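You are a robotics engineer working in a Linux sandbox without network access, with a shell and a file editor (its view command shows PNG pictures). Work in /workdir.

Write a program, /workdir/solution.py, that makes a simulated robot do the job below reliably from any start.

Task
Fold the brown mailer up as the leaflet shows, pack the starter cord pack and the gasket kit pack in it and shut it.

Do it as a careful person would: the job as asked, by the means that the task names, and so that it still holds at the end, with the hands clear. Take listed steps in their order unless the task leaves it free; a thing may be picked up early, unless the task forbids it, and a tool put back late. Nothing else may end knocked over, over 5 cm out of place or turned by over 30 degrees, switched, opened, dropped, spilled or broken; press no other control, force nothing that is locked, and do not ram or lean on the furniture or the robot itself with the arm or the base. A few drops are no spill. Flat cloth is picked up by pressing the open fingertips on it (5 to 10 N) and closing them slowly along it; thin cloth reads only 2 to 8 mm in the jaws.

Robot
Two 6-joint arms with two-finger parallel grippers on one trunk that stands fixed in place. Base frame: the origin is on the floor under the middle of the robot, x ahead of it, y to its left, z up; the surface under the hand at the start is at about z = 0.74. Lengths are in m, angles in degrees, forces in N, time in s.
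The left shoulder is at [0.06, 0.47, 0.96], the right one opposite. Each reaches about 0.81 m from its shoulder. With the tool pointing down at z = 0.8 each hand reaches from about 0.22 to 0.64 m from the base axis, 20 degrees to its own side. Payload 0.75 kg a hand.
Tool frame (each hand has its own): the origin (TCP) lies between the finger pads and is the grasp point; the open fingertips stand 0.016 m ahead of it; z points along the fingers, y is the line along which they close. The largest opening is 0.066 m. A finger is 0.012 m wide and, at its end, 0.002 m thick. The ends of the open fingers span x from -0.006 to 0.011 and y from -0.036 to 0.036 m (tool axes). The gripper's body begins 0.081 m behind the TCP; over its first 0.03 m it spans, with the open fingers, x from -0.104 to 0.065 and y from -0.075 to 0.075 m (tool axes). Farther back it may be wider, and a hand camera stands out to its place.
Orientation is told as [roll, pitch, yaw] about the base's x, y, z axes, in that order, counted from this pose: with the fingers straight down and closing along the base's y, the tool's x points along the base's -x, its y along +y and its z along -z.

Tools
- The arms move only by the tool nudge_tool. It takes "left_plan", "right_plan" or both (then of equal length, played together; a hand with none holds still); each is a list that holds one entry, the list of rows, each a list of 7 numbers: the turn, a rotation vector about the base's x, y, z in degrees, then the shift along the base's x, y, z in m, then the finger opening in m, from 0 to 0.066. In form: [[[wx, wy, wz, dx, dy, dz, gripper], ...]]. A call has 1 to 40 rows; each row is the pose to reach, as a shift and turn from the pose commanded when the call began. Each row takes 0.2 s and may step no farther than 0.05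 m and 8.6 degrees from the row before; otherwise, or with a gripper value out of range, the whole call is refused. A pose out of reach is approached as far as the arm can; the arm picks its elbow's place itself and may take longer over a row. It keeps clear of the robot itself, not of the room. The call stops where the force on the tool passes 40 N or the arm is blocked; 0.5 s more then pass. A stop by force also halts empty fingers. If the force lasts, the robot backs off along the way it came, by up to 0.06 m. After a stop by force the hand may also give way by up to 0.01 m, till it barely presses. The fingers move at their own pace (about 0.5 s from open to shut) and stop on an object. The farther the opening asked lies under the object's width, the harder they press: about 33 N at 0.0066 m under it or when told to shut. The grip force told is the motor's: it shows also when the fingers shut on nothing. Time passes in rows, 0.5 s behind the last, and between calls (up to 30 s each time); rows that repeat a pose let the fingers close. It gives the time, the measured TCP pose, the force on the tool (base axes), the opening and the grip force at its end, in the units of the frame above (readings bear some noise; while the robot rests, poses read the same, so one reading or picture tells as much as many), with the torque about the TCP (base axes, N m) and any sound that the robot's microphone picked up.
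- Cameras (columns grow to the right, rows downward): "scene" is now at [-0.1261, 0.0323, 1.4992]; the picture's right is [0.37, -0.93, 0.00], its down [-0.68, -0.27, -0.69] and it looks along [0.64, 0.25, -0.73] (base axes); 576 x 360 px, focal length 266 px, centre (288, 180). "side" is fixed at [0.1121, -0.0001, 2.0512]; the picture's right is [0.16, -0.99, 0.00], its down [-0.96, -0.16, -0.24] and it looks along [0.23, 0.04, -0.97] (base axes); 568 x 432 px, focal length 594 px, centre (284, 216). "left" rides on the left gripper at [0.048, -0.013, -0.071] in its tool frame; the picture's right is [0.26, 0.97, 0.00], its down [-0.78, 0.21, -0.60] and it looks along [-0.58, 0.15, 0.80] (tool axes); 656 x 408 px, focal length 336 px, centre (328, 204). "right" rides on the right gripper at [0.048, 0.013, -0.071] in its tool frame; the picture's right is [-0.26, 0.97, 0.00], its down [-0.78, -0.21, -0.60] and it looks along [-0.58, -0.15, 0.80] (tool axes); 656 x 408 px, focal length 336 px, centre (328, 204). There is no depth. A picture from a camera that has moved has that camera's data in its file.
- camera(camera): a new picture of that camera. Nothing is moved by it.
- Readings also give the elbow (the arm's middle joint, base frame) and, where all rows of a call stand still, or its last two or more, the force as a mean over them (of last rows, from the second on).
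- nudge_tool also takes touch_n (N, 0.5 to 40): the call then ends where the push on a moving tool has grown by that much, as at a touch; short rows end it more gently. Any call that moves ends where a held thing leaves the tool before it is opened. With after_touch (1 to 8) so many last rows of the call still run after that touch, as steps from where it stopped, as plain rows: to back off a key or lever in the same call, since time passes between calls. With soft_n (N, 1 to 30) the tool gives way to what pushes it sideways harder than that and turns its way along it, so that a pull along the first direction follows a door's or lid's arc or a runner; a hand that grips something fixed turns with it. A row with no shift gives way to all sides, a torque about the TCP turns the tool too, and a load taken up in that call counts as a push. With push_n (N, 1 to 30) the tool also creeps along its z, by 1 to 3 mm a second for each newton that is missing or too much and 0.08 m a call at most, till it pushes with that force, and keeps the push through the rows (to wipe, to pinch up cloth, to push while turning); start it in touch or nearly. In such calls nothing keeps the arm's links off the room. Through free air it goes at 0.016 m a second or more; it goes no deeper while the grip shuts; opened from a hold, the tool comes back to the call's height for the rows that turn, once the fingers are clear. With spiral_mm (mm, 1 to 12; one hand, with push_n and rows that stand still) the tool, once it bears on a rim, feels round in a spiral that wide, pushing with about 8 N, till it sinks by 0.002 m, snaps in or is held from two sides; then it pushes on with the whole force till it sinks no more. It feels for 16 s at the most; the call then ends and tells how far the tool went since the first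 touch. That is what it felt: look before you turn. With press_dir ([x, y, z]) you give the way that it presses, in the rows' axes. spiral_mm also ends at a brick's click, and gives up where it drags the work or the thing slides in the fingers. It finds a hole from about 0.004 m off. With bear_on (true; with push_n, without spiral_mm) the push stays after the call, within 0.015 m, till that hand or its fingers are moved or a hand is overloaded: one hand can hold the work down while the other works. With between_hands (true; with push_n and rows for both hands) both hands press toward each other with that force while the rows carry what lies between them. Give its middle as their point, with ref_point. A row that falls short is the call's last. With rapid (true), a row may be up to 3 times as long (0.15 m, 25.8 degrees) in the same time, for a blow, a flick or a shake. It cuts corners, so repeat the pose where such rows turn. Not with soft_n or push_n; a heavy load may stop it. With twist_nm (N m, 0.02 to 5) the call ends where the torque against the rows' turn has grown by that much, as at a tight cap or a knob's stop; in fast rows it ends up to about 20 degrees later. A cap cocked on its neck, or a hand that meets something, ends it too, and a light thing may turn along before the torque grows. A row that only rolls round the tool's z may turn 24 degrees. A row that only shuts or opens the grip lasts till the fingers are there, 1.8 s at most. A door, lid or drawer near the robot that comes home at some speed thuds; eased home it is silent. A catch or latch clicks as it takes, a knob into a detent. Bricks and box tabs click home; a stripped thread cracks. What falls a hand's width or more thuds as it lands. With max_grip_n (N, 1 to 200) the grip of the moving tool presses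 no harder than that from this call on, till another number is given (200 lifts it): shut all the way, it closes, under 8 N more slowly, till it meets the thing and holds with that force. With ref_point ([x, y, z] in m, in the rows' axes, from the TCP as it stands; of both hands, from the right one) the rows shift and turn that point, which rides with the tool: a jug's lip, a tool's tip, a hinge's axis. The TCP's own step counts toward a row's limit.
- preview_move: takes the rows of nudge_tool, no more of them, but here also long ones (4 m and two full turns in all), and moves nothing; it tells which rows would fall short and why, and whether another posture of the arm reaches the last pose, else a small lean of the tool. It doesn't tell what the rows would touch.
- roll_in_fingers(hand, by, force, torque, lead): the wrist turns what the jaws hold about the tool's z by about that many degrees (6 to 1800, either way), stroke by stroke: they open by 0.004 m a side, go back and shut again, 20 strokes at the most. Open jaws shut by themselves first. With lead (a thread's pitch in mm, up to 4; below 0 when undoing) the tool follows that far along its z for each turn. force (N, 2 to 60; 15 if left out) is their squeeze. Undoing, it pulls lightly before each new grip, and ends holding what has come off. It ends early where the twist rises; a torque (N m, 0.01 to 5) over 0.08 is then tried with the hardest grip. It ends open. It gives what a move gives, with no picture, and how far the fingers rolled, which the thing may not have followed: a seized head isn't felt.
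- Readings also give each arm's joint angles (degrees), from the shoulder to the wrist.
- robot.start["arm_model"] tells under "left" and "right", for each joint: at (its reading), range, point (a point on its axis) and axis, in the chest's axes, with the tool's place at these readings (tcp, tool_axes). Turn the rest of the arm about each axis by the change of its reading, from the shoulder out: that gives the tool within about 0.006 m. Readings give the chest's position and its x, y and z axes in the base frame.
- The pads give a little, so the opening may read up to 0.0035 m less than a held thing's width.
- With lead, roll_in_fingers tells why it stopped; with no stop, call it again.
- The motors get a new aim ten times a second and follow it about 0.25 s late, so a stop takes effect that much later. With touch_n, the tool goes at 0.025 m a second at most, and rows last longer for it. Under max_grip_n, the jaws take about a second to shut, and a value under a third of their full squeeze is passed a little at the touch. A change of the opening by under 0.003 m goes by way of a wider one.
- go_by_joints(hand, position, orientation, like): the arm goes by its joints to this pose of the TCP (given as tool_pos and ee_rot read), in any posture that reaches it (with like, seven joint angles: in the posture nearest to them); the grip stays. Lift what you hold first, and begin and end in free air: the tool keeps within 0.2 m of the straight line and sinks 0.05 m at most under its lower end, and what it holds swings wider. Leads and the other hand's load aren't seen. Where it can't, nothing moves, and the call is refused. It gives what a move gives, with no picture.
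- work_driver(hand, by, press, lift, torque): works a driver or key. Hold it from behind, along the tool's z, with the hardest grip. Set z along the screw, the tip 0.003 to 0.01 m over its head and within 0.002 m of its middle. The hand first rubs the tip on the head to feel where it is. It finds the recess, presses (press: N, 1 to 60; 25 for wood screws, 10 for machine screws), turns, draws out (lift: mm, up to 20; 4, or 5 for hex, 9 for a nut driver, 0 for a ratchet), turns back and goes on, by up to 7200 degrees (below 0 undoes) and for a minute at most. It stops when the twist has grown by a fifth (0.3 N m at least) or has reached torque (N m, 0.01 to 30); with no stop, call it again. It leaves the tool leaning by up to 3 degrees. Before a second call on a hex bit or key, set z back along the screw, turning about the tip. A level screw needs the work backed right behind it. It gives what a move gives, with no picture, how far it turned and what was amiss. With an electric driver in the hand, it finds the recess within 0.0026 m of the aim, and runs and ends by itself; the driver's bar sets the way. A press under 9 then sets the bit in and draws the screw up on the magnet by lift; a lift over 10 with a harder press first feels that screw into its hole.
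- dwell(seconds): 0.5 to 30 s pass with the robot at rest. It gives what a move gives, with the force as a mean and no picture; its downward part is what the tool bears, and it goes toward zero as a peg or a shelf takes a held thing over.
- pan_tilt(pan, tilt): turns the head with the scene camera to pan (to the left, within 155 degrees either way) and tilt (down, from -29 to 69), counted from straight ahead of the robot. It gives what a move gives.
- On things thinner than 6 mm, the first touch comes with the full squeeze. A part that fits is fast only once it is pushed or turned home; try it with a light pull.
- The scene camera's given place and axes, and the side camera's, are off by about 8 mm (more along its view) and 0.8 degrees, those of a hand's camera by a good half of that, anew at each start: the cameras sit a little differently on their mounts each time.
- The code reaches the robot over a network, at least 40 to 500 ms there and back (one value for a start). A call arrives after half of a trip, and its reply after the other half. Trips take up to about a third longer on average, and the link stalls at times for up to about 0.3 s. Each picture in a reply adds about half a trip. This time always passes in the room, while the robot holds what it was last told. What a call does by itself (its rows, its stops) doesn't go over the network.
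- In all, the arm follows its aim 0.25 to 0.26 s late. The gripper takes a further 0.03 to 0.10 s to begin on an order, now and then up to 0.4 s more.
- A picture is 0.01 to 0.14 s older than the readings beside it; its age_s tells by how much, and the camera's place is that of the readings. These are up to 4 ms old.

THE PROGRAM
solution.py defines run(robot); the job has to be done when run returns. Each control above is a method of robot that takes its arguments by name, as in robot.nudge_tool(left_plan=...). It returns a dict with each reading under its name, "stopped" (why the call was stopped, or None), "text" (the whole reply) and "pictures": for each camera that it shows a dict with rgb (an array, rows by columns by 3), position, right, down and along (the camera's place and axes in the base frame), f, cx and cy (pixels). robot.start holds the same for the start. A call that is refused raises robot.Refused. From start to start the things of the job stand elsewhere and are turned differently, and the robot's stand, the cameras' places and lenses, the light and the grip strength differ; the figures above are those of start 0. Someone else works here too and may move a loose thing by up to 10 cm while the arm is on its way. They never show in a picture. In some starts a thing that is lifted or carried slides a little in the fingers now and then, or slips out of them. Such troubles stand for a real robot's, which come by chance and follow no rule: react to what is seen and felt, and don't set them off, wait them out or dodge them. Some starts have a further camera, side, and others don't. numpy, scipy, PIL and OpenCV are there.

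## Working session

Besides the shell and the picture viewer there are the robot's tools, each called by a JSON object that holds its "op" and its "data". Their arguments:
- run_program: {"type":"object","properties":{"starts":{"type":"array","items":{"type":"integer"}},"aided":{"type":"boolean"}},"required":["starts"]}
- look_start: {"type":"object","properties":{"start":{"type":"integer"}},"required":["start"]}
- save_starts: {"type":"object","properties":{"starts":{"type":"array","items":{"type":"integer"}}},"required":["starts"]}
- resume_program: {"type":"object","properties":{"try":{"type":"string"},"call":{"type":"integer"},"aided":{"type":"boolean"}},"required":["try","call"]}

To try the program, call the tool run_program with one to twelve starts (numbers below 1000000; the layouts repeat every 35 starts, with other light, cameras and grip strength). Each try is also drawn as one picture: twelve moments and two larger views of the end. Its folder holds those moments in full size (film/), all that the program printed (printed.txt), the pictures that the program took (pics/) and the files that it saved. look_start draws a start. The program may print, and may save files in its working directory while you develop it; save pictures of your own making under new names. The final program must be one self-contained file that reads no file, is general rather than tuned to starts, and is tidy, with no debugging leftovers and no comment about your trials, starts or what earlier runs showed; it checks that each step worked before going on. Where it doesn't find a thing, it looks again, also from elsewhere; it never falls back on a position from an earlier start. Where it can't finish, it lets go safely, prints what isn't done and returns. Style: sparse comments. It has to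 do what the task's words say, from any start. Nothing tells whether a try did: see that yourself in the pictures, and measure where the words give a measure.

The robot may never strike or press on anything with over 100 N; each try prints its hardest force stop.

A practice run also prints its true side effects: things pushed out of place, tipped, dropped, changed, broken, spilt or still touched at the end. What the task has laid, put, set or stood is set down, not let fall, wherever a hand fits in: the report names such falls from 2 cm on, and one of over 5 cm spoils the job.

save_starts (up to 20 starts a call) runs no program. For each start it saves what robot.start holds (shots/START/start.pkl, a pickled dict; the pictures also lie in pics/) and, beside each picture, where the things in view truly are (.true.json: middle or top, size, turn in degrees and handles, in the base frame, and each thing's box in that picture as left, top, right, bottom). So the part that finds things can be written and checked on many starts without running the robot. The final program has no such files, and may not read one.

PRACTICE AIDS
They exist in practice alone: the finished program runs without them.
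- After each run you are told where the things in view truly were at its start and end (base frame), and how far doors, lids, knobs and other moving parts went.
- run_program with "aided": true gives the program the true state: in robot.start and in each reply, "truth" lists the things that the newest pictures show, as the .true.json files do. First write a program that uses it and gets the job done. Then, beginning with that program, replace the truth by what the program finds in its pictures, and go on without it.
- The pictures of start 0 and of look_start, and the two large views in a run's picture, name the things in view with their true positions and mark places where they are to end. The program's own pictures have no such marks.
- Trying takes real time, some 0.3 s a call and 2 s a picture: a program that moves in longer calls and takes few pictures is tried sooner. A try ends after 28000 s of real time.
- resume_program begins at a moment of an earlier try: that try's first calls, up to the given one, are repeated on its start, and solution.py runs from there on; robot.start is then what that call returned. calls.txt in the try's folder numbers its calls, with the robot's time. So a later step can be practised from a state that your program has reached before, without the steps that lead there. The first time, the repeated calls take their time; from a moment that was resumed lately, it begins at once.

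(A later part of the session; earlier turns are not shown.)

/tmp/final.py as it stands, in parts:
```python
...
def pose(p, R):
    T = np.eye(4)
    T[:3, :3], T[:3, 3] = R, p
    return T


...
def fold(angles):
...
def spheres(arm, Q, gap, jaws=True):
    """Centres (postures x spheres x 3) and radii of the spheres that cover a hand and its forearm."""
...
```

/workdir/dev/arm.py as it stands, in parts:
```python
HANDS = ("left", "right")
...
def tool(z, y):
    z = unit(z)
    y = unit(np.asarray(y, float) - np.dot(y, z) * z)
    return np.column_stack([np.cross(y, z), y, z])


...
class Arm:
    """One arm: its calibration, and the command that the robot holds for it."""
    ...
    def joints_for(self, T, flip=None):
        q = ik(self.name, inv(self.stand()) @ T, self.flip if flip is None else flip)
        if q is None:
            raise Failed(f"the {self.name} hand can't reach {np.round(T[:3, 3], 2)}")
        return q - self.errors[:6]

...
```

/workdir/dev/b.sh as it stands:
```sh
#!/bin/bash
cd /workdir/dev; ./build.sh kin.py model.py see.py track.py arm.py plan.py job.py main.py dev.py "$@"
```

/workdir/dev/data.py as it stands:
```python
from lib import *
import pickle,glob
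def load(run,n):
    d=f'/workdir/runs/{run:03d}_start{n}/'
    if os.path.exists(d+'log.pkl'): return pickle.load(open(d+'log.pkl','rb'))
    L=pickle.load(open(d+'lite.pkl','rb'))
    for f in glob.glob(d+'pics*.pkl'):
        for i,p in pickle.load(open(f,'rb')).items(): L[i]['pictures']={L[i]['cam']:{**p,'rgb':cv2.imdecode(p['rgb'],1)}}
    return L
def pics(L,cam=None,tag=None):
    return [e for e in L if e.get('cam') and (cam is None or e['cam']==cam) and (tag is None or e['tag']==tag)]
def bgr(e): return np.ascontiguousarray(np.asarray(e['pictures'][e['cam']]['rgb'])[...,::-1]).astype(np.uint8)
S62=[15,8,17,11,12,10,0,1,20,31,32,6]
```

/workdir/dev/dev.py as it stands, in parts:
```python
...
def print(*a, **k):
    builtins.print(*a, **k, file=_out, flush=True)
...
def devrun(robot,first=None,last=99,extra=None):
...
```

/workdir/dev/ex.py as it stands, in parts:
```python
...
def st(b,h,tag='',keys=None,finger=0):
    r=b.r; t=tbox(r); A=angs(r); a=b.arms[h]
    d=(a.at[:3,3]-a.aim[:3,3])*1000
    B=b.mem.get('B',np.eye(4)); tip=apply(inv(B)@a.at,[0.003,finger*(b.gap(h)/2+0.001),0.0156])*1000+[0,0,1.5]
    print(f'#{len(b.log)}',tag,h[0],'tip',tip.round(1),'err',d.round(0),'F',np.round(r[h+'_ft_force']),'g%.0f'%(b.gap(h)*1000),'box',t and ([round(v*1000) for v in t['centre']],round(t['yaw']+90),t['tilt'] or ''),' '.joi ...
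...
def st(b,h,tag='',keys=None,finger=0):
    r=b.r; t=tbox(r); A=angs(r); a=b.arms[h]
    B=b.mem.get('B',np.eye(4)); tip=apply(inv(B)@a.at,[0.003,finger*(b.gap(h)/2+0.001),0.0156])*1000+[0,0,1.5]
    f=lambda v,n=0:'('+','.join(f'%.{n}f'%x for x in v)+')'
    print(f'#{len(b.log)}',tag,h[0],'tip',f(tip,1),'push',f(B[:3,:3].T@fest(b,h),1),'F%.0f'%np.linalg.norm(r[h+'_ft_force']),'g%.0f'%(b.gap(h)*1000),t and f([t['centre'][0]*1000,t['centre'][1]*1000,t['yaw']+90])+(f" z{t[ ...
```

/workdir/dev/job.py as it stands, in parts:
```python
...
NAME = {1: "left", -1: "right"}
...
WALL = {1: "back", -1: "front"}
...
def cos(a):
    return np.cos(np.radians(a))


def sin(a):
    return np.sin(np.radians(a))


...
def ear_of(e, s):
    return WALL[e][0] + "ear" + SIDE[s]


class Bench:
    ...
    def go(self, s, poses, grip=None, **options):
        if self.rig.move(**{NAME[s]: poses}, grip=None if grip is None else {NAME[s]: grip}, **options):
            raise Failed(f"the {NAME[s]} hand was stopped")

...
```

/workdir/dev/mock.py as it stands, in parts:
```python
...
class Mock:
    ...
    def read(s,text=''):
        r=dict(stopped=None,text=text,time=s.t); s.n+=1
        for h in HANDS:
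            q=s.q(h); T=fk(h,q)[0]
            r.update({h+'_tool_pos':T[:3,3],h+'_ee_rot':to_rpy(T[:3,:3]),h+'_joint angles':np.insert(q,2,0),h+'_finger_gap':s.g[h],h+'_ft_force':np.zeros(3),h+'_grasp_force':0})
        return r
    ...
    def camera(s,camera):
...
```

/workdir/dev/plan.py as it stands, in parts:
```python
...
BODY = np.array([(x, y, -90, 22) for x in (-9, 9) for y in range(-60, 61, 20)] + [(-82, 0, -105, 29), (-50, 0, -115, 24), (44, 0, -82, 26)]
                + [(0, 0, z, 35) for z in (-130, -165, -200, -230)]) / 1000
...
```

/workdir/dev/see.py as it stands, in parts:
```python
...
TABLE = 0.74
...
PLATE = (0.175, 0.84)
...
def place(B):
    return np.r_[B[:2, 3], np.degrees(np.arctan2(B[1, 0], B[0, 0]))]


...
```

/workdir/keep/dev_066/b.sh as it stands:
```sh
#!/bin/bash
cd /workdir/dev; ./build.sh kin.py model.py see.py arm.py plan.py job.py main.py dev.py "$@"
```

```bash
cd /workdir/dev; sed -n 330,640p job.py
```

```text
        if s not in self.holding:
            self.rest(-s)
            self.hold(s, self.point(-15, 25 * s, 3), leaning(self.way(0, -s), 24, self.way(1, 0)))
            self.observe()

    def ear(self, e, s):
        """Sweeps an ear in, far past square so that it stays."""
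        name = ear_of(e, s)
        headings = [22, 20, 18, 20, 24] if e > 0 else [-3, 0, -3, -14, -24]

        def T(t):
            a, tilt = (np.interp(t, [-20, 45, 100, 140, 172], v) for v in (headings, [45, 47, 50, 50, 49]))
            return tip_at(self.on(name, 70 * e, 134 * s, -5, **{name: t}), leaning(self.way(sin(a), -s * cos(a)), tilt, self.way(1, 0)))

        self.hold_inside(-s)
        first = self.angles[name] - 22
        self.fly(s, shift(T(first), 0.06 * self.way(0, s) + 0.05 * UP), 0)
        self.go(s, [shift(T(first), 0.025 * self.way(0, s)), T(first)], step=0.015)
        self.go(s, [T(t) for t in np.linspace(first, 155, 19)[1:]], step=0.008)
        self.st(s, name)
        self.rig.wait(6)
        self.go(s, [T(t) for t in np.linspace(155, 65, 8)[1:]], step=0.012)
        self.go(s, shift(T(65), 0.05 * self.way(0, s) + 0.04 * UP))
        self.st(s, "off")
        self.angles.update({name: 89, WALL[e]: min(self.angles[WALL[e]], 79)})

    def straighten(self, e, s):
        """Pulls a wall upright by its ear."""
        wall, ear = WALL[e], ear_of(e, s)
        R = rot(self.way(0, -1), 20 + 8 * e) @ leaning(self.way(0, -s), 10, self.way(1, 0))

        def T(t):
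            p = self.on(ear, 98 * e, 120 * s, **{wall: t, ear: 90})
            return tip_at(p, self.eased(s, p, rot(self.way(0, -e), t - 85) @ R))

        self.hold_inside(-s)
        first = self.angles[wall]
        self.fly(s, back_off(T(first), 0.05), 0.03)
        self.go(s, T(first), step=0.015)
        self.go(s, T(first), 0, hold=3)
        self.st(s, "gripped")
        self.go(s, [T(t) for t in np.linspace(first, 96, 6)[1:]], hold=2)
        self.st(s, "pulled")
        self.go(s, T(96), 0.03, hold=2)
        self.go(s, back_off(T(96), 0.05))
        self.st(s, "off")
        self.angles[wall] = 86

    def on_flap(self, s, angles, depth, tilt=24, gap=0.0, force=0, off=0):
        """The pose and opening with which the leading finger bears on a side flap, its tip that far from the free edge."""
        d, lean = self.way(0, -s), max(sum(angles), 89)
        along, across = sin(lean) * UP - cos(lean) * d, sin(lean) * d + cos(lean) * UP
        p = self.on(FLAP[s][2], -12, 223.4 * s, -3.5, **dict(zip(FLAP[s], angles))) - depth * along - off * across
        p[2] = max(p[2], TABLE + 0.004)
        R = self.eased(s, p, rot(self.way(0, -1), np.interp(sum(angles), [150, 220], [0, 16])) @ leaning(d, tilt, self.way(1, 0)))
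        if gap is None:
            gap = min(OPEN, ((p - self.point(0, 94.7 * s, 0)) @ d - 0.001) / cos(tilt))
        return self.arms[s].pressing(tip_at(p, R, gap, np.sign(R[:, 1] @ d)), force * across), gap

    def flap(self, s):
        return np.array([self.angles[k] for k in FLAP[s]])

    def side(self, s, clicks):
        """Stands an outer wall up and rolls its inner wall over the ears."""
        T = partial(self.on_flap, s)

        def begin(depth, gap=0.0):
            first = T(self.flap(s), depth, gap=gap, off=0.018)[0]
            self.fly(s, shift(first, 0.03 * UP), gap)
            self.go(s, first, step=0.015)
            return self.flap(s)

        def through(steps, **options):
            self.go(s, *zip(*steps), step=0.007, **options)
            self.st(s, "through", s)

        def expect(*angles):
            self.angles.update(zip(FLAP[s], angles))

        self.hold_inside(-s)
        if self.flap(s).sum() < 11:
            self.lift(s, self.point(0, 223.4 * s, 0), self.way(0, -s), 0.064, self.way(1, 0), 5.5)
            expect(0, 2, 14)
            self.observe(FLAP[s][0])
            if self.flap(s).sum() < 10:
                raise Failed("the side stayed flat")
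        if self.flap(s)[0] < 35:
            now = begin(0.012)
            through(T(np.maximum(now, a), 0.012) for a in [now, (5, 5, 22), (16, 8, 22), (30, 10, 23), (45, 11, 24), (60, 12, 26), (75, 13, 27), (90, 13, 28)])
            through([T((70, 8, 22), 0.012), T((50, 3, 16), 0.012), T((45, 3, 16), 0.012, off=0.02)])
            expect(42, 3, 16)
            self.review(FLAP[s][0])
        if self.flap(s)[1] < 30:
            # the upper of the two close creases yields only to a push right next to them
            now = begin(0.048)
            up, over = np.array([90, now[1] + 5, now[2] + 6]), np.array([90, 72, now[2] + 6])
            through([T(a, 0.048) for a in np.linspace(now, up, 5)] + [T(a, 0.048, force=7) for a in np.linspace(up, over, 7)[1:]], hold=5)
            back = np.array([52, 35, now[2]])
            through([T(a, 0.048) for a in np.linspace(over, back, 4)[1:]] + [T(back, 0.048, off=0.025)])
            expect(48, 21, now[2])
            self.review(FLAP[s][0])
        if self.flap(s).sum() < 235:
            now = begin(0.014, OPEN)
            up = np.array([90, now[1] + 10, now[2] + 4])
            through(T(a, 0.014, gap=OPEN) for a in np.linspace(now, up, 5))
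            rolls = np.linspace(up[1] + up[2], max(143, up[1] + up[2]), 7)[1:]
            tops = np.minimum(np.interp(rolls, [60, 110, 143], [42, 82, 93]), rolls - up[2])
            depths, tilts = np.interp(rolls, [80, 143], [0.014, 0.01]), np.interp(rolls, [80, 100, 143], [24, 22, 8])
            steps = [T((90, t, r - t), depth, tilt, OPEN if r < 80 else None) for r, t, depth, tilt in zip(rolls, tops, depths, tilts)]
        else:
            steps = [(shift(self.astride_side(s, 3, z, 0.055), 0.012 * self.way(0, s)), 0.055) for z in (85, 24)]
            self.fly(s, *steps[0])
        poses, gaps = zip(*steps, (self.astride_side(s, 3, 18, 0.032), 0.032), (self.astride_side(s, -3, 11, 0.026), 0.026))
        self.rig.move(**{NAME[s]: poses}, grip={NAME[s]: gaps}, step=0.006, hold=2)
        self.st(s, "down", -s)
        self.pinch(s, clicks)

    def astride_side(self, s, tilt, z, gap=0.01):
        p, d = self.point(-10, 94.5 * s, z), self.way(0, -s)
        R = self.eased(s, p, rot(self.way(0, -1), 16) @ leaning(d, tilt, self.way(1, 0)))
        return tip_at(p, R, gap, -np.sign(R[:, 1] @ d))

    def pinch(self, s, clicks):
        """Squeezes the double wall, rocking it so that the tabs ride over the base, and pushes them home till so many clicks are heard."""
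        h, rig, T = NAME[s], self.rig, partial(self.astride_side, s)
        z = (self.tip(s, -s)[2] - TABLE) * 1000
        if z > 36:
            raise Failed("the side didn't roll over")
        for _ in range(3):
            rig.move(**{h: [T(-3, z, 0.022), T(0, z, 0.016), T(4, z), T(0, z)]}, grip={h: 0}, step=0.003, turn=1.5, hold=1, max_grip_n=200)
            self.st(s, "squeezed", -s)
            rig.move(**{h: T(0, z - 1)}, grip={h: 0}, hold=5, max_grip_n=8)
            rig.move(**{h: T(0, z - 13)}, step=0.004, hold=5)
            self.st(s, "pushed", -s)
            if rig.clicks >= clicks:
                self.angles.update({**dict(zip(FLAP[s], (90, 80, 99))), ear_of(1, s): 90, ear_of(-1, s): 90})
                break
        self.go(s, T(0, z), 0.035, hold=3, max_grip_n=200)
        self.go(s, back_off(T(0, z), 0.08))
        self.st(s, "off", -s)

    def pick(self, s):
        """Grips the pack of side s, and gives its pose."""

        def facing():
            return min((self.packs[s] @ flat(0, 0, a, 0) for a in (0, 180)), key=lambda P: abs(self.arms[s].joints_for(P @ GRASP)[5] + 20))

        for _ in range(4):
            P = facing()
            self.fly(s, shift(P @ GRASP, 0.05 * UP), OPEN)
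            self.observe()
            if not self.spot(s):
                self.search(s)
            elif np.linalg.norm((P - self.packs[s])[:3, 3]) < 0.015:
                break
        else:
            raise Failed("the pack isn't where it was")
        P = facing()
        self.go(s, [shift(P @ GRASP, 0.04 * UP), P @ GRASP], step=0.012)
        self.go(s, P @ GRASP, 0, hold=3)
        self.st(s, "gripped")
        if abs(self.arms[s].gap - PACKS[s][1]) > 0.007:
            raise Failed("the fingers missed the pack")
        self.carried = s
        return P

    def set_down(self, s, P, rise, grasp=GRASP):
        self.go(s, P @ grasp, step=0.012, hold=1)
        self.st(s, "down")
        self.go(s, P @ grasp, PACKS[s][1] + 0.007, hold=2)
        self.packs[s], self.carried = P, None
        self.go(s, shift(P @ grasp, rise * UP), step=0.02)

    def put_back(self, s):
        arm, above = self.arms[s], shift(self.packs[s] @ GRASP, 0.09 * UP)
        if np.hypot(*(arm.at - above)[:2, 3]) > 0.02:
            self.go(s, shift(arm.aim, max(0, above[2, 3] - arm.aim[2, 3]) * UP))
            self.fly(s, above, load=0.055)
        self.set_down(s, self.packs[s], 0.06)

    def park(self, s, x, y):
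        """Moves a pack out of the way, just clear of the table."""
        P = self.pick(s)
        goal = flat(x, y, 180, P[2, 3])
        self.go(s, shift(P @ GRASP, 0.014 * UP), step=0.01)
        self.go(s, shift(goal @ GRASP, 0.014 * UP), by_joints=True)
        self.set_down(s, goal, 0.05)

    def pack(self, s):
        """Puts the pack of side s into that side of the mailer."""
        P = self.pick(s)
        self.go(s, shift(P @ GRASP, 0.09 * UP))
        spot = flat(0.0065 - 0.0015 * s, 0.031 * s, 180, PACKS[s][2] / 2 + 0.002)
        for _ in range(3):
            before = place(self.B)
            self.fly(s, shift(self.B @ spot @ GRASP, 0.085 * UP), load=0.055)
            self.observe()
            if self.near(before, 0.005, 3):
                break
        arm = self.arms[s]
        P, share, _ = fit_pack(self.views, s, arm.at @ inv(GRASP), placed(self.B, self.angles), HELD)
        slid, turned = apart(P, arm.at @ inv(GRASP))
        self.st(s, f"held {share:.2f} {slid:.4f} {turned:.1f}")
        if arm.gap < 0.04 or share < 0.6 or slid > 0.014 or turned > 12:
            raise Failed("the pack has slipped")
        grasp = inv(P) @ arm.at
        self.go(s, shift(self.B @ spot @ grasp, 0.075 * UP))
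        self.set_down(s, self.B @ spot, 0.08, grasp)

    def crease_tuck(self, s=1):
        """Bends the tuck flap over by a twist of the wrist, bearing down so that the mailer stays put."""

        def T(t):
            R = tool([-cos(60), -s * sin(60), 0], [0, 0, s])
            return self.B @ fold({**self.angles, "lid": -0.1 * t, "tuck": t})["tuck"] @ pose(np.array([266, 52 * s, 0]) / 1000, R)

        self.fly(s, back_off(T(0), 0.06), 0.045)
        self.confirm()
        self.go(s, T(0), step=0.015)
        self.go(s, T(0), 0, hold=3)
        self.st(s, "gripped")
        self.go(s, [self.arms[s].pressing(T(t), -6 * UP) for t in np.linspace(0, 108, 15)[1:]])
        self.st(s, "twisted")
        self.rig.wait(4)
        self.go(s, [T(t) for t in np.linspace(108, 60, 5)[1:]])
        self.go(s, T(60), 0.03, hold=2)
        self.go(s, back_off(T(60), 0.06))
        self.st(s, "off")
        self.angles["tuck"] = 58

    def by_wing(self, s, lid, wing, yaw, push=0, down=0):
        gap = 0.002 + 0.02 * np.tan(np.radians(max(wing - yaw, 0)))
        p = self.on("wing" + SIDE[s], 178, 118 * s, -2.2, lid=lid, **{"wing" + SIDE[s]: wing})
        d = self.way(sin(yaw), -s * cos(yaw))
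        R = tool(d * sin(72) - UP * cos(72), np.cross(UP, d))
        T = tip_at(p, R, gap, s)
        return self.arms[s].pressing(T, push * self.way(0, -s) - down * UP) if push or down else T

    def astride(self, lid, tuck=None, off=0):
        """The left hand's pose and opening with one fingertip on the lid and the other on the tuck flap, or level ahead of it."""
        P = self.on("lid", 193.3, 15, -1.5, lid=lid)
        Q = P - OPEN * self.way(1, 0) if tuck is None else self.on("tuck", 265.3, 15, -1.5, lid=lid, tuck=tuck)
        y = unit(P - Q)
        R = tool(np.cross(y, self.way(0, -1)) * cos(22) + self.way(0, -1) * sin(22), y)
        return back_off(pose((P + Q) / 2 - R @ [-0.0015, 0, 0.0156], R), off), min(OPEN, np.linalg.norm(P - Q))

    def wings(self):
        """Leads both wings down into the mailer; the right hand keeps its hold."""
        T, lid, first = self.by_wing, self.angles["lid"], {s: self.angles["wing" + SIDE[s]] for s in NAME}

        def folding(s, t):
            wing = first[s] + (82 - first[s]) * t
            return T(s, lid * (1 - t), wing, wing)

        for s in NAME:
            self.fly(s, back_off(folding(s, 0), 0.05), 0.04, flip=True)
        self.confirm()
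        self.both(lambda s: folding(s, 0), step=0.015)
        self.both(lambda s: folding(s, 0), 0, hold=3)
        self.st(1, "gripped"), self.st(-1, "gripped")
        self.both(lambda s: [folding(s, t) for t in np.linspace(0, 1, 9)[1:]])
        self.both(lambda s: [T(s, 0, 88, 82, 3), T(s, 0, 94, 82, 6)], step=0.003, hold=2, max_grip_n=10)
        self.st(1, "pushed"), self.st(-1, "pushed")
        self.both(lambda s: [T(s, t, 94, 82, 6, 2) for t in np.linspace(0, 44, 13)[1:]], step=0.005, hold=1)
        self.both(lambda s: T(s, 44, 87, 82.5 - 4.5 * s, 0, 2), step=0.004, hold=2)
        self.st(1, "eased"), self.st(-1, "eased")
        self.leave_wing(1, 78)
        self.B = self.B @ flat(0.004, 0, 0, 0)
        self.angles.update(back=89, lid=38, wingL=87, wingR=87)
        self.observe("lid")
        if not 28 < self.angles["lid"] < 50:
            raise Failed("the wings didn't go in")

    def leave_wing(self, s, yaw):
        T = self.by_wing(s, 44, 87, yaw)
        self.go(s, T, 0.026, hold=3, max_grip_n=200)
        self.go(s, shift(T, -0.05 * self.way(sin(yaw), -s * cos(yaw))), step=0.015)
        self.st(s, "left wing")

    def shut(self):
        """Leads the wings and then the tuck flap into the mailer, and presses the lid home."""

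        def through(*steps):
            self.go(1, *zip(*[self.astride(*x) for x in steps]), step=0.005, turn=4, hold=1)
            self.st(1, f"astride{steps[-1]}")

        held = self.angles["lid"] < 30
        if held:
            self.wings()
        self.rest(1)
        lid, tuck = self.angles["lid"], self.angles["tuck"]
        if lid < 66:
            self.fly(1, self.astride(lid, tuck, 0.04)[0], OPEN)
            self.confirm()
            through((lid, tuck, 0.008), (lid, tuck + 4))
            if held:
                self.leave_wing(-1, 87)
                self.rest(-1)
            turning = [(min(lid + more, 52), max(tuck, t)) for more, t in ((4, 70), (8, 80), (10, 92), (12, 103))]
            through(*turning, (60, 103), (66, 103), (70, 101))
        else:
            self.fly(1, self.astride(lid, off=0.04)[0], OPEN)
            self.confirm()
        through((max(lid, 72),))
        through(*[(t,) for t in (80, 88, 94, 98) if t > lid])
        self.rig.wait(10)
        through((88,), (75,))
        self.go(1, shift(self.arms[1].aim, 0.05 * UP))
        self.B = self.B @ flat(-0.002, 0, 0, 0)
        self.angles.update(back=89.5, lid=92, tuck=86, wingL=89, wingR=89)
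```

```bash
cd /workdir/runs; ls | tail -20; cut -c1-200 068_start3518/out.txt | head -70; cat /workdir/dev/t74.py; cat /workdir/dev/sum.sh; ls 068_start3518 068_start3518/film
```

```text
066_start20
066_start31
067_start13
067_start14
067_start3
067_start5
067_start7
067_start9
068_start3516
068_start3518
068_start3519
068_start3521
068_start3522
068_start3523
068_start3524
068_start3525
068_start3526
068_start3527
068_start3528
068_start3529
== #0 0 find the mailer t=0
#67 moved 0.0000 0.01 l tip (207,249,278) push (-2,2,6) F2 g66   
#67 calibrated 18/18 [2.  2.4 4. ] l tip (217,233,277) push (0,0,0) F2 g66   
== #67 1 find the packs t=135
#71 OBS search:find_packs (261,-10,26) 0.90  
   pack 1 (414,306,67) 
#75 OBS search:find_packs (261,-11,26) 0.90  
   pack -1 (483,-265,4) 
== #75 2 raise the front wall t=149
#80 OBS pick:park (261,-11,26) 0.94  
#82 gripped l tip (276,215,9) push (0,1,0) F9 g50   
#85 down l tip (317,303,8) push (0,-0,0) F7 g50   
#93 OBS review:until (261,-10,26) 0.91  
#98 OBS pick:park (261,-10,26) 0.87  
#100 gripped r tip (89,-327,9) push (0,0,-1) F4 g48   
#103 down r tip (113,-373,9) push (0,0,-1) F9 g48   
#111 OBS review:until (261,-11,26) 0.90  
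#117 OBS confirm:drag (261,-10,26) 0.86  
#129 OBS review:until (325,18,36) 0.95  
#134 OBS confirm:hold (326,18,36) 0.87  
#139 OBS wall:<lambda> (326,18,36) 0.94  
#142 pushed r tip (-84,-141,-1) push (-0,8,-2) F19 g66   
#143 lifted r tip (-85,-121,40) push (1,5,-5) F9 g66   
#147 OBS wall:<lambda> (325,20,35) 0.85 fearR=23 
#150 gripped r tip (-88,-106,22) push (1,1,-2) F12 g2   
#154 STOP stopped in row 22 (right hand): the arm was blocked; the commanded pose is now the measured one
Trying again: the right hand was stopped
#164 OBS review:until (326,32,42) 0.91 front=17 fearR=33 
#169 OBS confirm:wall (327,33,42) 0.89  
#171 gripped r tip (-84,-110,25) push (-1,-0,-0) F11 g2   
#172 STOP stopped in row 18 (right hand): the arm was blocked; the commanded pose is now the measured one
Trying again: the right hand was stopped
#182 OBS review:until (326,41,46) 0.91 front=18 fearR=33 
#187 OBS confirm:wall (328,41,46) 0.89  
#189 gripped r tip (-84,-111,24) push (-1,0,1) F8 g2   
#190 STOP stopped in row 18 (right hand): the arm was blocked; the commanded pose is now the measured one
Trying again: the right hand was stopped
#200 OBS review:until (327,46,47) 0.91 front=19 fearR=34 
#205 OBS confirm:wall (328,47,47) 0.88  outerL 
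#207 gripped r tip (-83,-110,26) push (-0,-0,-0) F3 g2   
#208 STOP stopped in row 18 (right hand): the arm was blocked; the commanded pose is now the measured one
Trying again: the right hand was stopped
#218 OBS review:until (327,49,48) 0.90 front=19 fearR=34 
#223 OBS confirm:wall (327,50,49) 0.87  outerL 
#225 gripped r tip (-84,-110,25) push (-0,-0,0) F4 g2   
#226 STOP stopped in row 18 (right hand): the arm was blocked; the commanded pose is now the measured one
Trying again: the right hand was stopped
#236 OBS review:until (325,52,49) 0.91 front=19 fearR=33 
#241 OBS confirm:wall (326,52,49) 0.88  outerL 
#243 gripped r tip (-83,-110,26) push (0,0,-1) F10 g2   
#244 STOP stopped in row 18 (right hand): the arm was blocked; the commanded pose is now the measured one
Trying again: the right hand was stopped
#254 OBS review:until (323,52,50) 0.90 front=19 fearR=34 
#259 OBS confirm:wall (324,53,50) 0.87  outerL 
#261 gripped r tip (-83,-109,26) push (-1,-1,0) F4 g2   
#262 STOP stopped in row 18 (right hand): the arm was blocked; the commanded pose is now the measured one
Trying again: the right hand was stopped
#272 OBS review:until (320,52,51) 0.89 front=19 fearR=34 outerL 
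FAILED until:1497 < raise_wall:1536 < <lambda>:1588 < devrun:1690 Failed('several tries had no effect')
import pickle,numpy as np,sys
np.set_printoptions(suppress=True,linewidth=200)
L=pickle.load(open(f'/workdir/runs/{sys.argv[1]}/lite.pkl','rb')); h=sys.argv[2]
for i in range(int(sys.argv[3])-1,int(sys.argv[4])):
    e=L[i]
    if not e.get('cam'): print(i+1,e['time'],np.round(np.delete(e[h+'_joint angles'],2)),np.round(e[h+'_tool_pos'],3),e[h+'_finger_gap'],e[h+'_grasp_force'],(e['stopped'] or '')[:40],e['text'].partition('heard:')[2][:30].replace('\n',' '))
#!/bin/bash
for d in /workdir/runs/$1_*; do echo "--- $(basename $d)"; grep -E "STOP|Trying|FAILED|DONE|Not done" $d/out.txt | cut -c1-150; grep == $d/out.txt | tail -1; tail -${2:-2} $d/out.txt | cut -c1-200; done
068_start3518:
calls.txt
film
film.png
lite.pkl
out.txt
pics
pics0.pkl
pics1.pkl
printed.txt
solution.py

068_start3518/film:
00_0s.png
01_37s.png
02_79s.png
03_116s.png
04_150s.png
05_196s.png
06_272s.png
07_337s.png
08_377s.png
09_406s.png
10_457s.png
11_487s.png
```

```bash
cd /workdir/dev; python3 t74.py 068_start3518 right 148 160; python3 - <<'E'
import pickle
L=pickle.load(open('/workdir/runs/068_start3518/lite.pkl','rb'))
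print(L[153]['text'])
E
sed -n 150,156p ../runs/068_start3518/calls.txt | cut -c1-300; cat obs.py | head -60
```

```text
148 277.1 [  33.   20.  136.  121.   38. -103.] [ 0.339 -0.161  0.828] 0.0661 0.0  
149 280.2 [  46.   27.  134.  143.   38. -115.] [ 0.307 -0.113  0.796] 0.0661 0.1  
150 282.8 [  41.   31.  134.  140.   43. -117.] [ 0.32  -0.13   0.778] 0.002 33.2  
151 285.0 [  41.   31.  134.  140.   43. -118.] [ 0.32  -0.13   0.778] 0.0019 33.0  
152 290.4 [  41.   32.  134.  140.   43. -118.] [ 0.321 -0.13   0.778] 0.0019 32.7  
153 292.0 [  41.   32.  134.  140.   43. -118.] [ 0.321 -0.13   0.778] 0.0019 32.7  
154 297.2 [30. 44. 95. 60. 66. 22.] [ 0.356 -0.115  0.79 ] 0.0141 32.8 stopped in row 22 (right hand): the arm  
155 298.2 [30. 44. 95. 60. 66. 21.] [ 0.356 -0.115  0.79 ] 0.0142 32.8  
156 299.3 [30. 44. 95. 60. 66. 20.] [ 0.356 -0.115  0.789] 0.0136 32.6  
157 300.6 [30. 44. 95. 60. 66. 22.] [ 0.356 -0.116  0.79 ] 0.0384 0.3  
158 301.9 [25. 40. 94. 56. 71. 24.] [ 0.379 -0.147  0.819] 0.0384 0.1  
159 306.1 [ 24.  -7. 103.  12.  80. -72.] [ 0.35  -0.296  1.038] 0.0384 0.0  
160 307.6 [ 24.  -7. 103.  12.  80. -72.] [ 0.35  -0.296  1.039] 0.0657 0.1  
time: 297.2
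left_tool_pos: [0.3482, 0.2956, 1.0353]
left_ee_rot: [-0.8, -12.3, -94.0]
left_ft_force: [3.8, -0.2, 3.2]
left_ft_torque: [0.1, 0.29, -0.03]
left_finger_gap: 0.066
left_grasp_force: 0.0
left_joint angles: [24.2, -6.7, 0.0, 103.3, 12.0, 80.1, -71.7]
left_elbow: [0.081, 0.4596, 1.2639]
right_tool_pos: [0.3563, -0.115, 0.7905]
right_ee_rot: [28.3, 46.7, -18.2]
right_ft_force: [7.3, 4.5, -3.1]
right_ft_torque: [0.54, -0.48, 0.05]
right_finger_gap: 0.0141
right_grasp_force: 32.8
right_joint angles: [30.1, 43.7, 0.0, 94.9, 60.3, 66.2, 22.0]
right_elbow: [0.2772, -0.3454, 1.1358]
right joints allow a turn about the tool's z of: [150.0, -190.0]
chest position: [-0.0003, -0.0001, 0.9599]
chest axes: [[1.0, 0.0, 0.0003], [0.0, 1.0, 0.0002], [-0.0003, -0.0002, 1.0]]
head pan, tilt: [-0.1, 34.1]
stops so far: 1
stopped in row 22 (right hand): the arm was blocked; the commanded pose is now the measured one
150 282.8 s nudge_tool
151 285.0 s nudge_tool
152 290.4 s nudge_tool
153 292.0 s nudge_tool
154 297.2 s nudge_tool
155 298.2 s go_by_joints
156 299.3 s go_by_joints
from data import *
exec(open('job.py').read()); exec(open('main.py').read())
from sheet import sheet
S66=[1,10,12,15,20,31]
def observes(run,n):
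    L=load(run,n); out=[]
    for i,e in enumerate(L):
        if 'before' in e:
            out.append(dict(call=i+1,tag=e['tag'],state=e['before'],pics={x['cam']:x['pictures'][x['cam']] for x in L[i+1-e.get('ncam',3):i+1]}))
    return out
def restore(o,scene=None):
    J,A,R,T=pickle.loads(o['state'])
    rig=Rig.__new__(Rig); rig.__dict__.update(R); rig.arms={h:Arm(h) for h in HANDS}; rig.scene=scene if scene is not None else R.get('scene')
    for h in HANDS: rig.arms[h].__dict__.update(A[h])
    j=Packer(rig); j.__dict__.update(J)
    views=[]
    for c,p in o['pics'].items():
        v=View(p,rig.white[c]); v.camera=c; v.postures={h:(a.q,a.gap) for h,a in rig.arms.items()}; views.append(rig.locate(v))
    T['Bc']=T['C']@T['B']
    return j,views,T
def draw(v,frames,k=2,crop=True):
    im=cv2.resize(np.clip(v.rgb[...,::-1],0,255).astype(np.uint8),None,fx=k,fy=k,interpolation=cv2.INTER_CUBIC)
    hid=cv2.resize(v.hidden,None,fx=k,fy=k,interpolation=cv2.INTER_NEAREST); im[hid>0]=im[hid>0]*0.6+np.array([60,0,0])
    X,N,o,inner=v.outline(frames)
    U=(v.pixels(X)+.5)*k-.5
    for u,i in zip(U,inner): cv2.circle(im,tuple((u*8).astype(int).tolist()),7 if k<5 else 14,(255,0,255) if i else (0,255,0),-1,cv2.LINE_AA,3)
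    if crop and len(U)>3:
        lo=np.maximum(U.min(0)-30,0).astype(int); hi=(U.max(0)+30).astype(int); im=im[lo[1]:hi[1],lo[0]:hi[0]]
    return im
```

```bash
cd /workdir/dev; grep -h -A3 -E "gripped.*g[0-9] " ../runs/06[678]_*/out.txt | grep -E " (front|back) [lr] tip|STOP" | cut -c1-170 | head -70; grep -n "" ../runs/068_start3529/out.txt | sed -n 14,50p | cut -c1-150
```

```text
#150 front l tip (-23,128,35) push (-2,-1,-5) F19 g2 box(13,15,-0) t4 back=4 fearL=-25 fearR=-8 front=142 
#187 back r tip (106,-36,32) push (-0,2,-4) F10 g3 box(26,52,25) t2 back=142 bearL=-8 bearR=-22 
#152 front r tip (-25,-123,34) push (-1,1,-5) F19 g3 box(7,-7,2) t3 back=3 fearL=-7 fearR=-24 front=142 
#189 back l tip (106,41,30) push (-1,-1,-2) F8 g3 box(27,-50,-23) t1 back=142 bearL=-22 bearR=-7 
#130 front r tip (-30,-126,35) push (-2,1,-4) F19 g2 box(6,-13,1) t3 back=4 fearL=-8 fearR=-25 front=142 
#167 back l tip (106,42,32) push (1,-6,-7) F9 g3 box(28,-47,-24) t2 back=142 bearL=-22 bearR=-7 
#130 front l tip (-24,109,35) push (-1,-1,-5) F20 g2 box(12,-3,1) t4 back=4 fearL=-25 fearR=-7 front=142 
#167 back r tip (103,-41,32) push (-1,-1,-2) F9 g3 box(26,52,23) t2 back=142 bearL=-8 bearR=-22 
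#149 front l tip (-26,110,36) push (-2,-1,-5) F17 g2 box(10,-3,-0) t3 back=4 fearL=-25 fearR=-7 front=142 
#186 back r tip (103,-39,32) push (-0,-1,-2) F9 g3 box(26,52,24) t2 back=142 bearL=-8 bearR=-22 
#152 STOP stopped in row 23 (right hand): the arm was blocked; the commanded pose is now the measured one
#170 STOP stopped in row 20 (right hand): the arm was blocked; the commanded pose is now the measured one
#188 front r tip (-61,-125,34) push (-1,1,-4) F19 g3 box(-14,-17,-6) t3 back=3 fearL=-7 fearR=-24 front=142 
#225 back l tip (102,45,31) push (0,-2,-3) F8 g2 box(22,-44,-26) t1 back=142 bearL=-21 bearR=-7 
#160 front l tip (-24,115,35) push (-2,-1,-5) F17 g2 box(13,2,1) t3 back=3 fearL=-24 fearR=-8 front=142 
#195 back r tip (102,-42,32) push (1,7,-8) F9 g3 box(27,49,23) t3 back=142 bearL=-8 bearR=-22 front=84 
#134 front r tip (-39,-122,35) push (-2,1,-5) F20 g3 box(-2,-8,-2) t3 back=3 fearL=-7 fearR=-24 front=142 
#169 back l tip (100,46,30) push (0,-5,-5) F9 g3 box(20,-44,-24) t1 back=141 bearL=-21 bearR=-7 
#136 front r tip (-28,-126,34) push (-1,1,-4) F18 g2 box(14,-15,-3) t3 back=3 fearL=-8 fearR=-23 front=142 
#171 back l tip (87,56,33) push (0,-2,-4) F10 g3 box(17,-42,-17) t2 back=142 bearL=-21 outerR=-0 
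#137 front l tip (-24,105,34) push (-1,-0,-5) F22 g2 box(13,-7,1) t3 back=3 fearL=-24 fearR=-8 front=142 
#172 back r tip (99,-49,32) push (0,3,-5) F10 g2 box(25,43,22) t3 back=142 bearL=-7 bearR=-21 
#135 front l tip (-18,109,36) push (-1,-1,-5) F19 g2 box(15,-6,-0) t3 back=3 fearL=-25 fearR=-8 front=142 
#170 back r tip (104,-43,32) push (0,4,-5) F10 g2 box(28,50,22) t3 back=142 bearL=-8 bearR=-22 
#153 front l tip (-18,108,35) push (-1,-2,-5) F18 g2 box(23,-4,2) t3 back=3 fearL=-24 fearR=-7 front=142 
#188 back r tip (97,-52,31) push (0,3,-4) F10 g3 box(28,46,19) t2 back=142 bearL=-8 bearR=-23 
#154 front r tip (-23,-125,33) push (-1,1,-4) F21 g3   
#224 back l tip (113,26,31) push (-0,-6,-6) F8 g3   
#154 STOP stopped in row 22 (right hand): the arm was blocked; the commanded pose is now the measured one
#172 STOP stopped in row 18 (right hand): the arm was blocked; the commanded pose is now the measured one
#190 STOP stopped in row 18 (right hand): the arm was blocked; the commanded pose is now the measured one
#208 STOP stopped in row 18 (right hand): the arm was blocked; the commanded pose is now the measured one
#226 STOP stopped in row 18 (right hand): the arm was blocked; the commanded pose is now the measured one
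#244 STOP stopped in row 18 (right hand): the arm was blocked; the commanded pose is now the measured one
#262 STOP stopped in row 18 (right hand): the arm was blocked; the commanded pose is now the measured one
#156 front l tip (-28,129,33) push (-1,-1,-4) F21 g3   
#191 back r tip (101,-46,31) push (2,6,-6) F8 g3   
#157 front l tip (-24,125,34) push (-1,-0,-4) F19 g3   
#192 back r tip (107,-37,32) push (0,2,-4) F9 g3   
#138 front l tip (-34,121,33) push (-1,-1,-4) F21 g3   
#173 back r tip (90,-57,30) push (0,3,-4) F8 g3   
#156 front l tip (-27,114,33) push (-1,-0,-4) F18 g3   
#191 back r tip (102,-49,29) push (0,2,-3) F8 g3   
#139 front l tip (-28,103,34) push (-1,-1,-4) F20 g3   
#174 back r tip (101,-49,31) push (1,6,-6) F8 g3   
#139 front r tip (-32,-121,36) push (-2,1,-5) F17 g2   
#174 back l tip (105,38,32) push (1,-6,-7) F9 g2   
#136 front r tip (-14,-121,34) push (-1,1,-5) F20 g3   
#171 back l tip (97,44,30) push (0,-1,-3) F10 g3   
#154 STOP stopped in row 22 (left hand): the arm was blocked; the commanded pose is now the measured one
#172 STOP stopped in row 18 (left hand): the arm was blocked; the commanded pose is now the measured one
#190 front l tip (-62,117,36) push (-1,-1,-5) F19 g2   
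#225 back r tip (110,-36,33) push (0,4,-5) F10 g3   
14:#98 OBS pick:park (283,49,-13) 0.94  
15:#100 gripped r tip (183,-172,9) push (0,-0,-1) F16 g48   
16:#103 down r tip (315,-279,8) push (1,0,-1) F8 g48   
17:#111 OBS review:until (283,49,-13) 0.95  
18:#117 OBS confirm:drag (283,49,-13) 0.90  
19:#129 OBS review:until (331,-17,-36) 0.94  
20:#134 OBS confirm:hold (331,-17,-36) 0.93  
21:#139 OBS wall:<lambda> (331,-17,-36) 0.93  
22:#142 pushed l tip (-83,142,-1) push (-0,-8,-3) F17 g66   
23:#143 lifted l tip (-84,121,40) push (1,-4,-5) F7 g66   
24:#147 OBS wall:<lambda> (330,-18,-36) 0.86 fearL=22 
25:#150 gripped l tip (-87,106,22) push (-1,0,-1) F13 g2   
26:#154 STOP stopped in row 22 (left hand): the arm was blocked; the commanded pose is now the measured one
27:Trying again: the left hand was stopped
28:#164 OBS review:until (331,-30,-42) 0.89 front=17 fearL=34 
29:#169 OBS confirm:wall (331,-31,-42) 0.86  
30:#171 gripped l tip (-84,110,24) push (-1,0,1) F4 g2   
31:#172 STOP stopped in row 18 (left hand): the arm was blocked; the commanded pose is now the measured one
32:Trying again: the left hand was stopped
33:#182 OBS review:until (342,-38,-44) 0.89 front=21 fearL=34 
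34:#187 OBS confirm:wall (343,-39,-44) 0.86  
35:#189 gripped l tip (-83,110,26) push (-1,0,0) F7 g2   
36:#190 front l tip (-62,117,36) push (-1,-1,-5) F19 g2   
37:#192 return l tip (-84,115,33) push (-0,1,1) F11 g2   
38:#194 off l tip (-89,161,70) push (-0,1,2) F7 g40   
39:#200 OBS review:until (341,-22,-33) 0.93 front=87 fearL=-4 
40:== #200 3 raise the back wall t=350
41:#205 OBS confirm:hold (341,-22,-33) 0.91  
42:#210 OBS wall:<lambda> (340,-21,-33) 0.93  
43:#213 pushed r tip (82,-138,0) push (-0,5,-1) F17 g66   
44:#214 lifted r tip (85,-113,42) push (-1,2,-3) F18 g66   
45:#218 OBS wall:<lambda> (343,-16,-32) 0.91 bearR=24 
46:#221 gripped r tip (90,-106,21) push (-1,0,-1) F7 g2   
47:#225 back r tip (110,-36,33) push (0,4,-5) F10 g3   
48:#227 return r tip (126,-34,34) push (-0,1,-0) F12 g2   
49:#229 off r tip (140,-77,70) push (0,-3,3) F12 g40   
50:#235 OBS review:until (376,2,3) 0.89 back=86 bearR=4 
```

```bash
cd /workdir/dev; cat > t76.py <<'E'
from data import *
exec(open('job.py').read()); exec(open('main.py').read())
np.set_printoptions(suppress=True,linewidth=200)
L=pickle.load(open(f'/workdir/runs/{sys.argv[1]}/lite.pkl','rb'))
J,A,R,T=pickle.loads(L[int(sys.argv[2])-1]['state'])
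arms={h:Arm(h) for h in HANDS}
for h in HANDS: arms[h].__dict__.update(A[h])
B=J['B']; m=J.get('m',1); e=-1; s=e*m; arm=arms[NAME[s]]; wall,ear=WALL[e],ear_of(e,s)
print(place(B),np.round(arm.errors,3))
def handle(B,t,bend=None):
    R = tool([-e * sin(38), -s * cos(38), 0], [0, 0, e * s])
    bend = np.interp(t, [0, 30, 60, 90, 120, 150], [50, 38, 22, 0, -18, -27]) if bend is None else bend
    return B @ fold({wall: t, ear: bend})[ear] @ pose(np.array([96 * e, 129 * s, 0]) / 1000, R)
for t in range(0,153,8):
    H=handle(B,t); q=arm.joints_for(H); C,r=spheres(arm,q,0.002); C=C[0]
    dz=C[:,2]-TABLE-r; dp=np.hypot(np.maximum(C[:,0]-PLATE[0],0),np.maximum(C[:,2]-PLATE[1],0))-r
    print(t,np.round(q),np.round(H[:3,3],3),'table',dz.argmin(),round(dz.min()*1000),'body',round(dz[:len(BODY)].min()*1000),dz[:len(BODY)].argmin(),'plate',dp.argmin(),round(dp.min()*1000))
E
head -20 data.py; python3 t76.py 068_start3518 150
```

```text
from lib import *
import pickle,glob
def load(run,n):
    d=f'/workdir/runs/{run:03d}_start{n}/'
    if os.path.exists(d+'log.pkl'): return pickle.load(open(d+'log.pkl','rb'))
    L=pickle.load(open(d+'lite.pkl','rb'))
    for f in glob.glob(d+'pics*.pkl'):
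        for i,p in pickle.load(open(f,'rb')).items(): L[i]['pictures']={L[i]['cam']:{**p,'rgb':cv2.imdecode(p['rgb'],1)}}
    return L
def pics(L,cam=None,tag=None):
    return [e for e in L if e.get('cam') and (cam is None or e['cam']==cam) and (tag is None or e['tag']==tag)]
def bgr(e): return np.ascontiguousarray(np.asarray(e['pictures'][e['cam']]['rgb'])[...,::-1]).astype(np.uint8)
S62=[15,8,17,11,12,10,0,1,20,31,32,6]
[ 0.3247381   0.01981024 35.17558675] [ 0.422 -0.115  0.209 -1.318 -1.12   3.023  0.002  0.     0.    -0.     0.002 -0.003]
0 [  41.   31.  134.  140.   43. -118.] [ 0.313 -0.13   0.771] table 26 17 body 21 7 plate 16 56
8 [ 39.  30. 131. 124.  37. -97.] [ 0.317 -0.128  0.775] table 26 21 body 28 7 plate 16 65
16 [ 37.  29. 126. 106.  36. -75.] [ 0.322 -0.127  0.778] table 26 24 body 35 7 plate 16 75
24 [ 36.  30. 121.  89.  37. -53.] [ 0.326 -0.125  0.781] table 26 26 body 41 7 plate 16 86
32 [ 35.  32. 117.  77.  42. -36.] [ 0.331 -0.124  0.782] table 26 28 body 44 0 plate 16 98
40 [ 33.  34. 112.  70.  47. -22.] [ 0.336 -0.123  0.783] table 26 30 body 45 0 plate 16 111
48 [ 32.  36. 108.  65.  52. -10.] [ 0.34  -0.122  0.783] table 26 30 body 46 0 plate 16 123
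56 [ 32.  38. 104.  62.  57.   1.] [ 0.344 -0.121  0.783] table 26 31 body 45 14 plate 16 135
64 [ 31.  40. 101.  61.  60.  10.] [ 0.347 -0.12   0.783] table 26 31 body 33 14 plate 16 147
72 [30. 42. 99. 61. 63. 20.] [ 0.349 -0.119  0.782] table 14 22 body 22 14 plate 7 147
80 [30. 43. 97. 61. 65. 29.] [ 0.351 -0.119  0.781] table 14 15 body 15 14 plate 7 146
88 [30. 44. 96. 61. 66. 40.] [ 0.353 -0.118  0.781] table 14 12 body 12 14 plate 7 145
96 [30. 44. 95. 60. 67. 50.] [ 0.354 -0.117  0.781] table 14 13 body 13 14 plate 7 146
104 [30. 45. 93. 59. 68. 61.] [ 0.356 -0.116  0.781] table 14 17 body 17 14 plate 7 150
112 [30. 45. 91. 56. 69. 73.] [ 0.358 -0.114  0.781] table 14 24 body 24 14 plate 0 154
120 [31. 46. 88. 54. 70. 84.] [ 0.359 -0.111  0.782] table 21 30 body 33 14 plate 0 158
128 [31. 49. 83. 51. 75. 95.] [ 0.363 -0.108  0.781] table 21 29 body 39 6 plate 0 168
136 [ 32.  52.  77.  48.  80. 106.] [ 0.366 -0.105  0.78 ] table 21 27 body 33 6 plate 26 178
144 [ 32.  55.  70.  46.  85. 116.] [ 0.369 -0.102  0.778] table 21 25 body 27 6 plate 26 181
152 [ 33.  60.  62.  45.  92. 125.] [ 0.372 -0.099  0.776] table 6 20 body 20 6 plate 26 184
```

```bash
cd /workdir/dev; cat > e34.py <<'E'
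def ex(j):
    e,s=-1,-j.m; wall,ear,arm=WALL[e],ear_of(e,s),j.arms[s]
    T=j.rig.robot.T; T['C']=np.eye(4)
    def handle(B, t, bend=None):
        R = tool([-e * sin(38), -s * cos(38), 0], [0, 0, e * s])
        bend = np.interp(t, [0, 30, 60, 90, 120, 150], [50, 38, 22, 0, -18, -27]) if bend is None else bend
        return B @ fold({wall: t, ear: bend})[ear] @ pose(np.array([96 * e, 129 * s, 0]) / 1000, R)
    for t in range(8,100,8):
        j.go(s,handle(j.B,t),step=0.01,turn=6)
        j.st(s,f't={t} q6lag={arm.joints_for(arm.aim)[5]-arm.q[5]:.1f} tq={np.round(j.rig.r[arm.name+"_ft_torque"],2)} gap={arm.gap*1000:.1f}')
        if t in (24,48,64,72): j.rig.robot.camera(camera=arm.name); j.rig.robot.camera(camera='left' if s<0 else 'right')
def run(robot): devrun(robot,99,0,extra=ex)
E
echo "068_start3518 153" > resume.txt; ./b.sh e34.py
```

```text
(no output)
```

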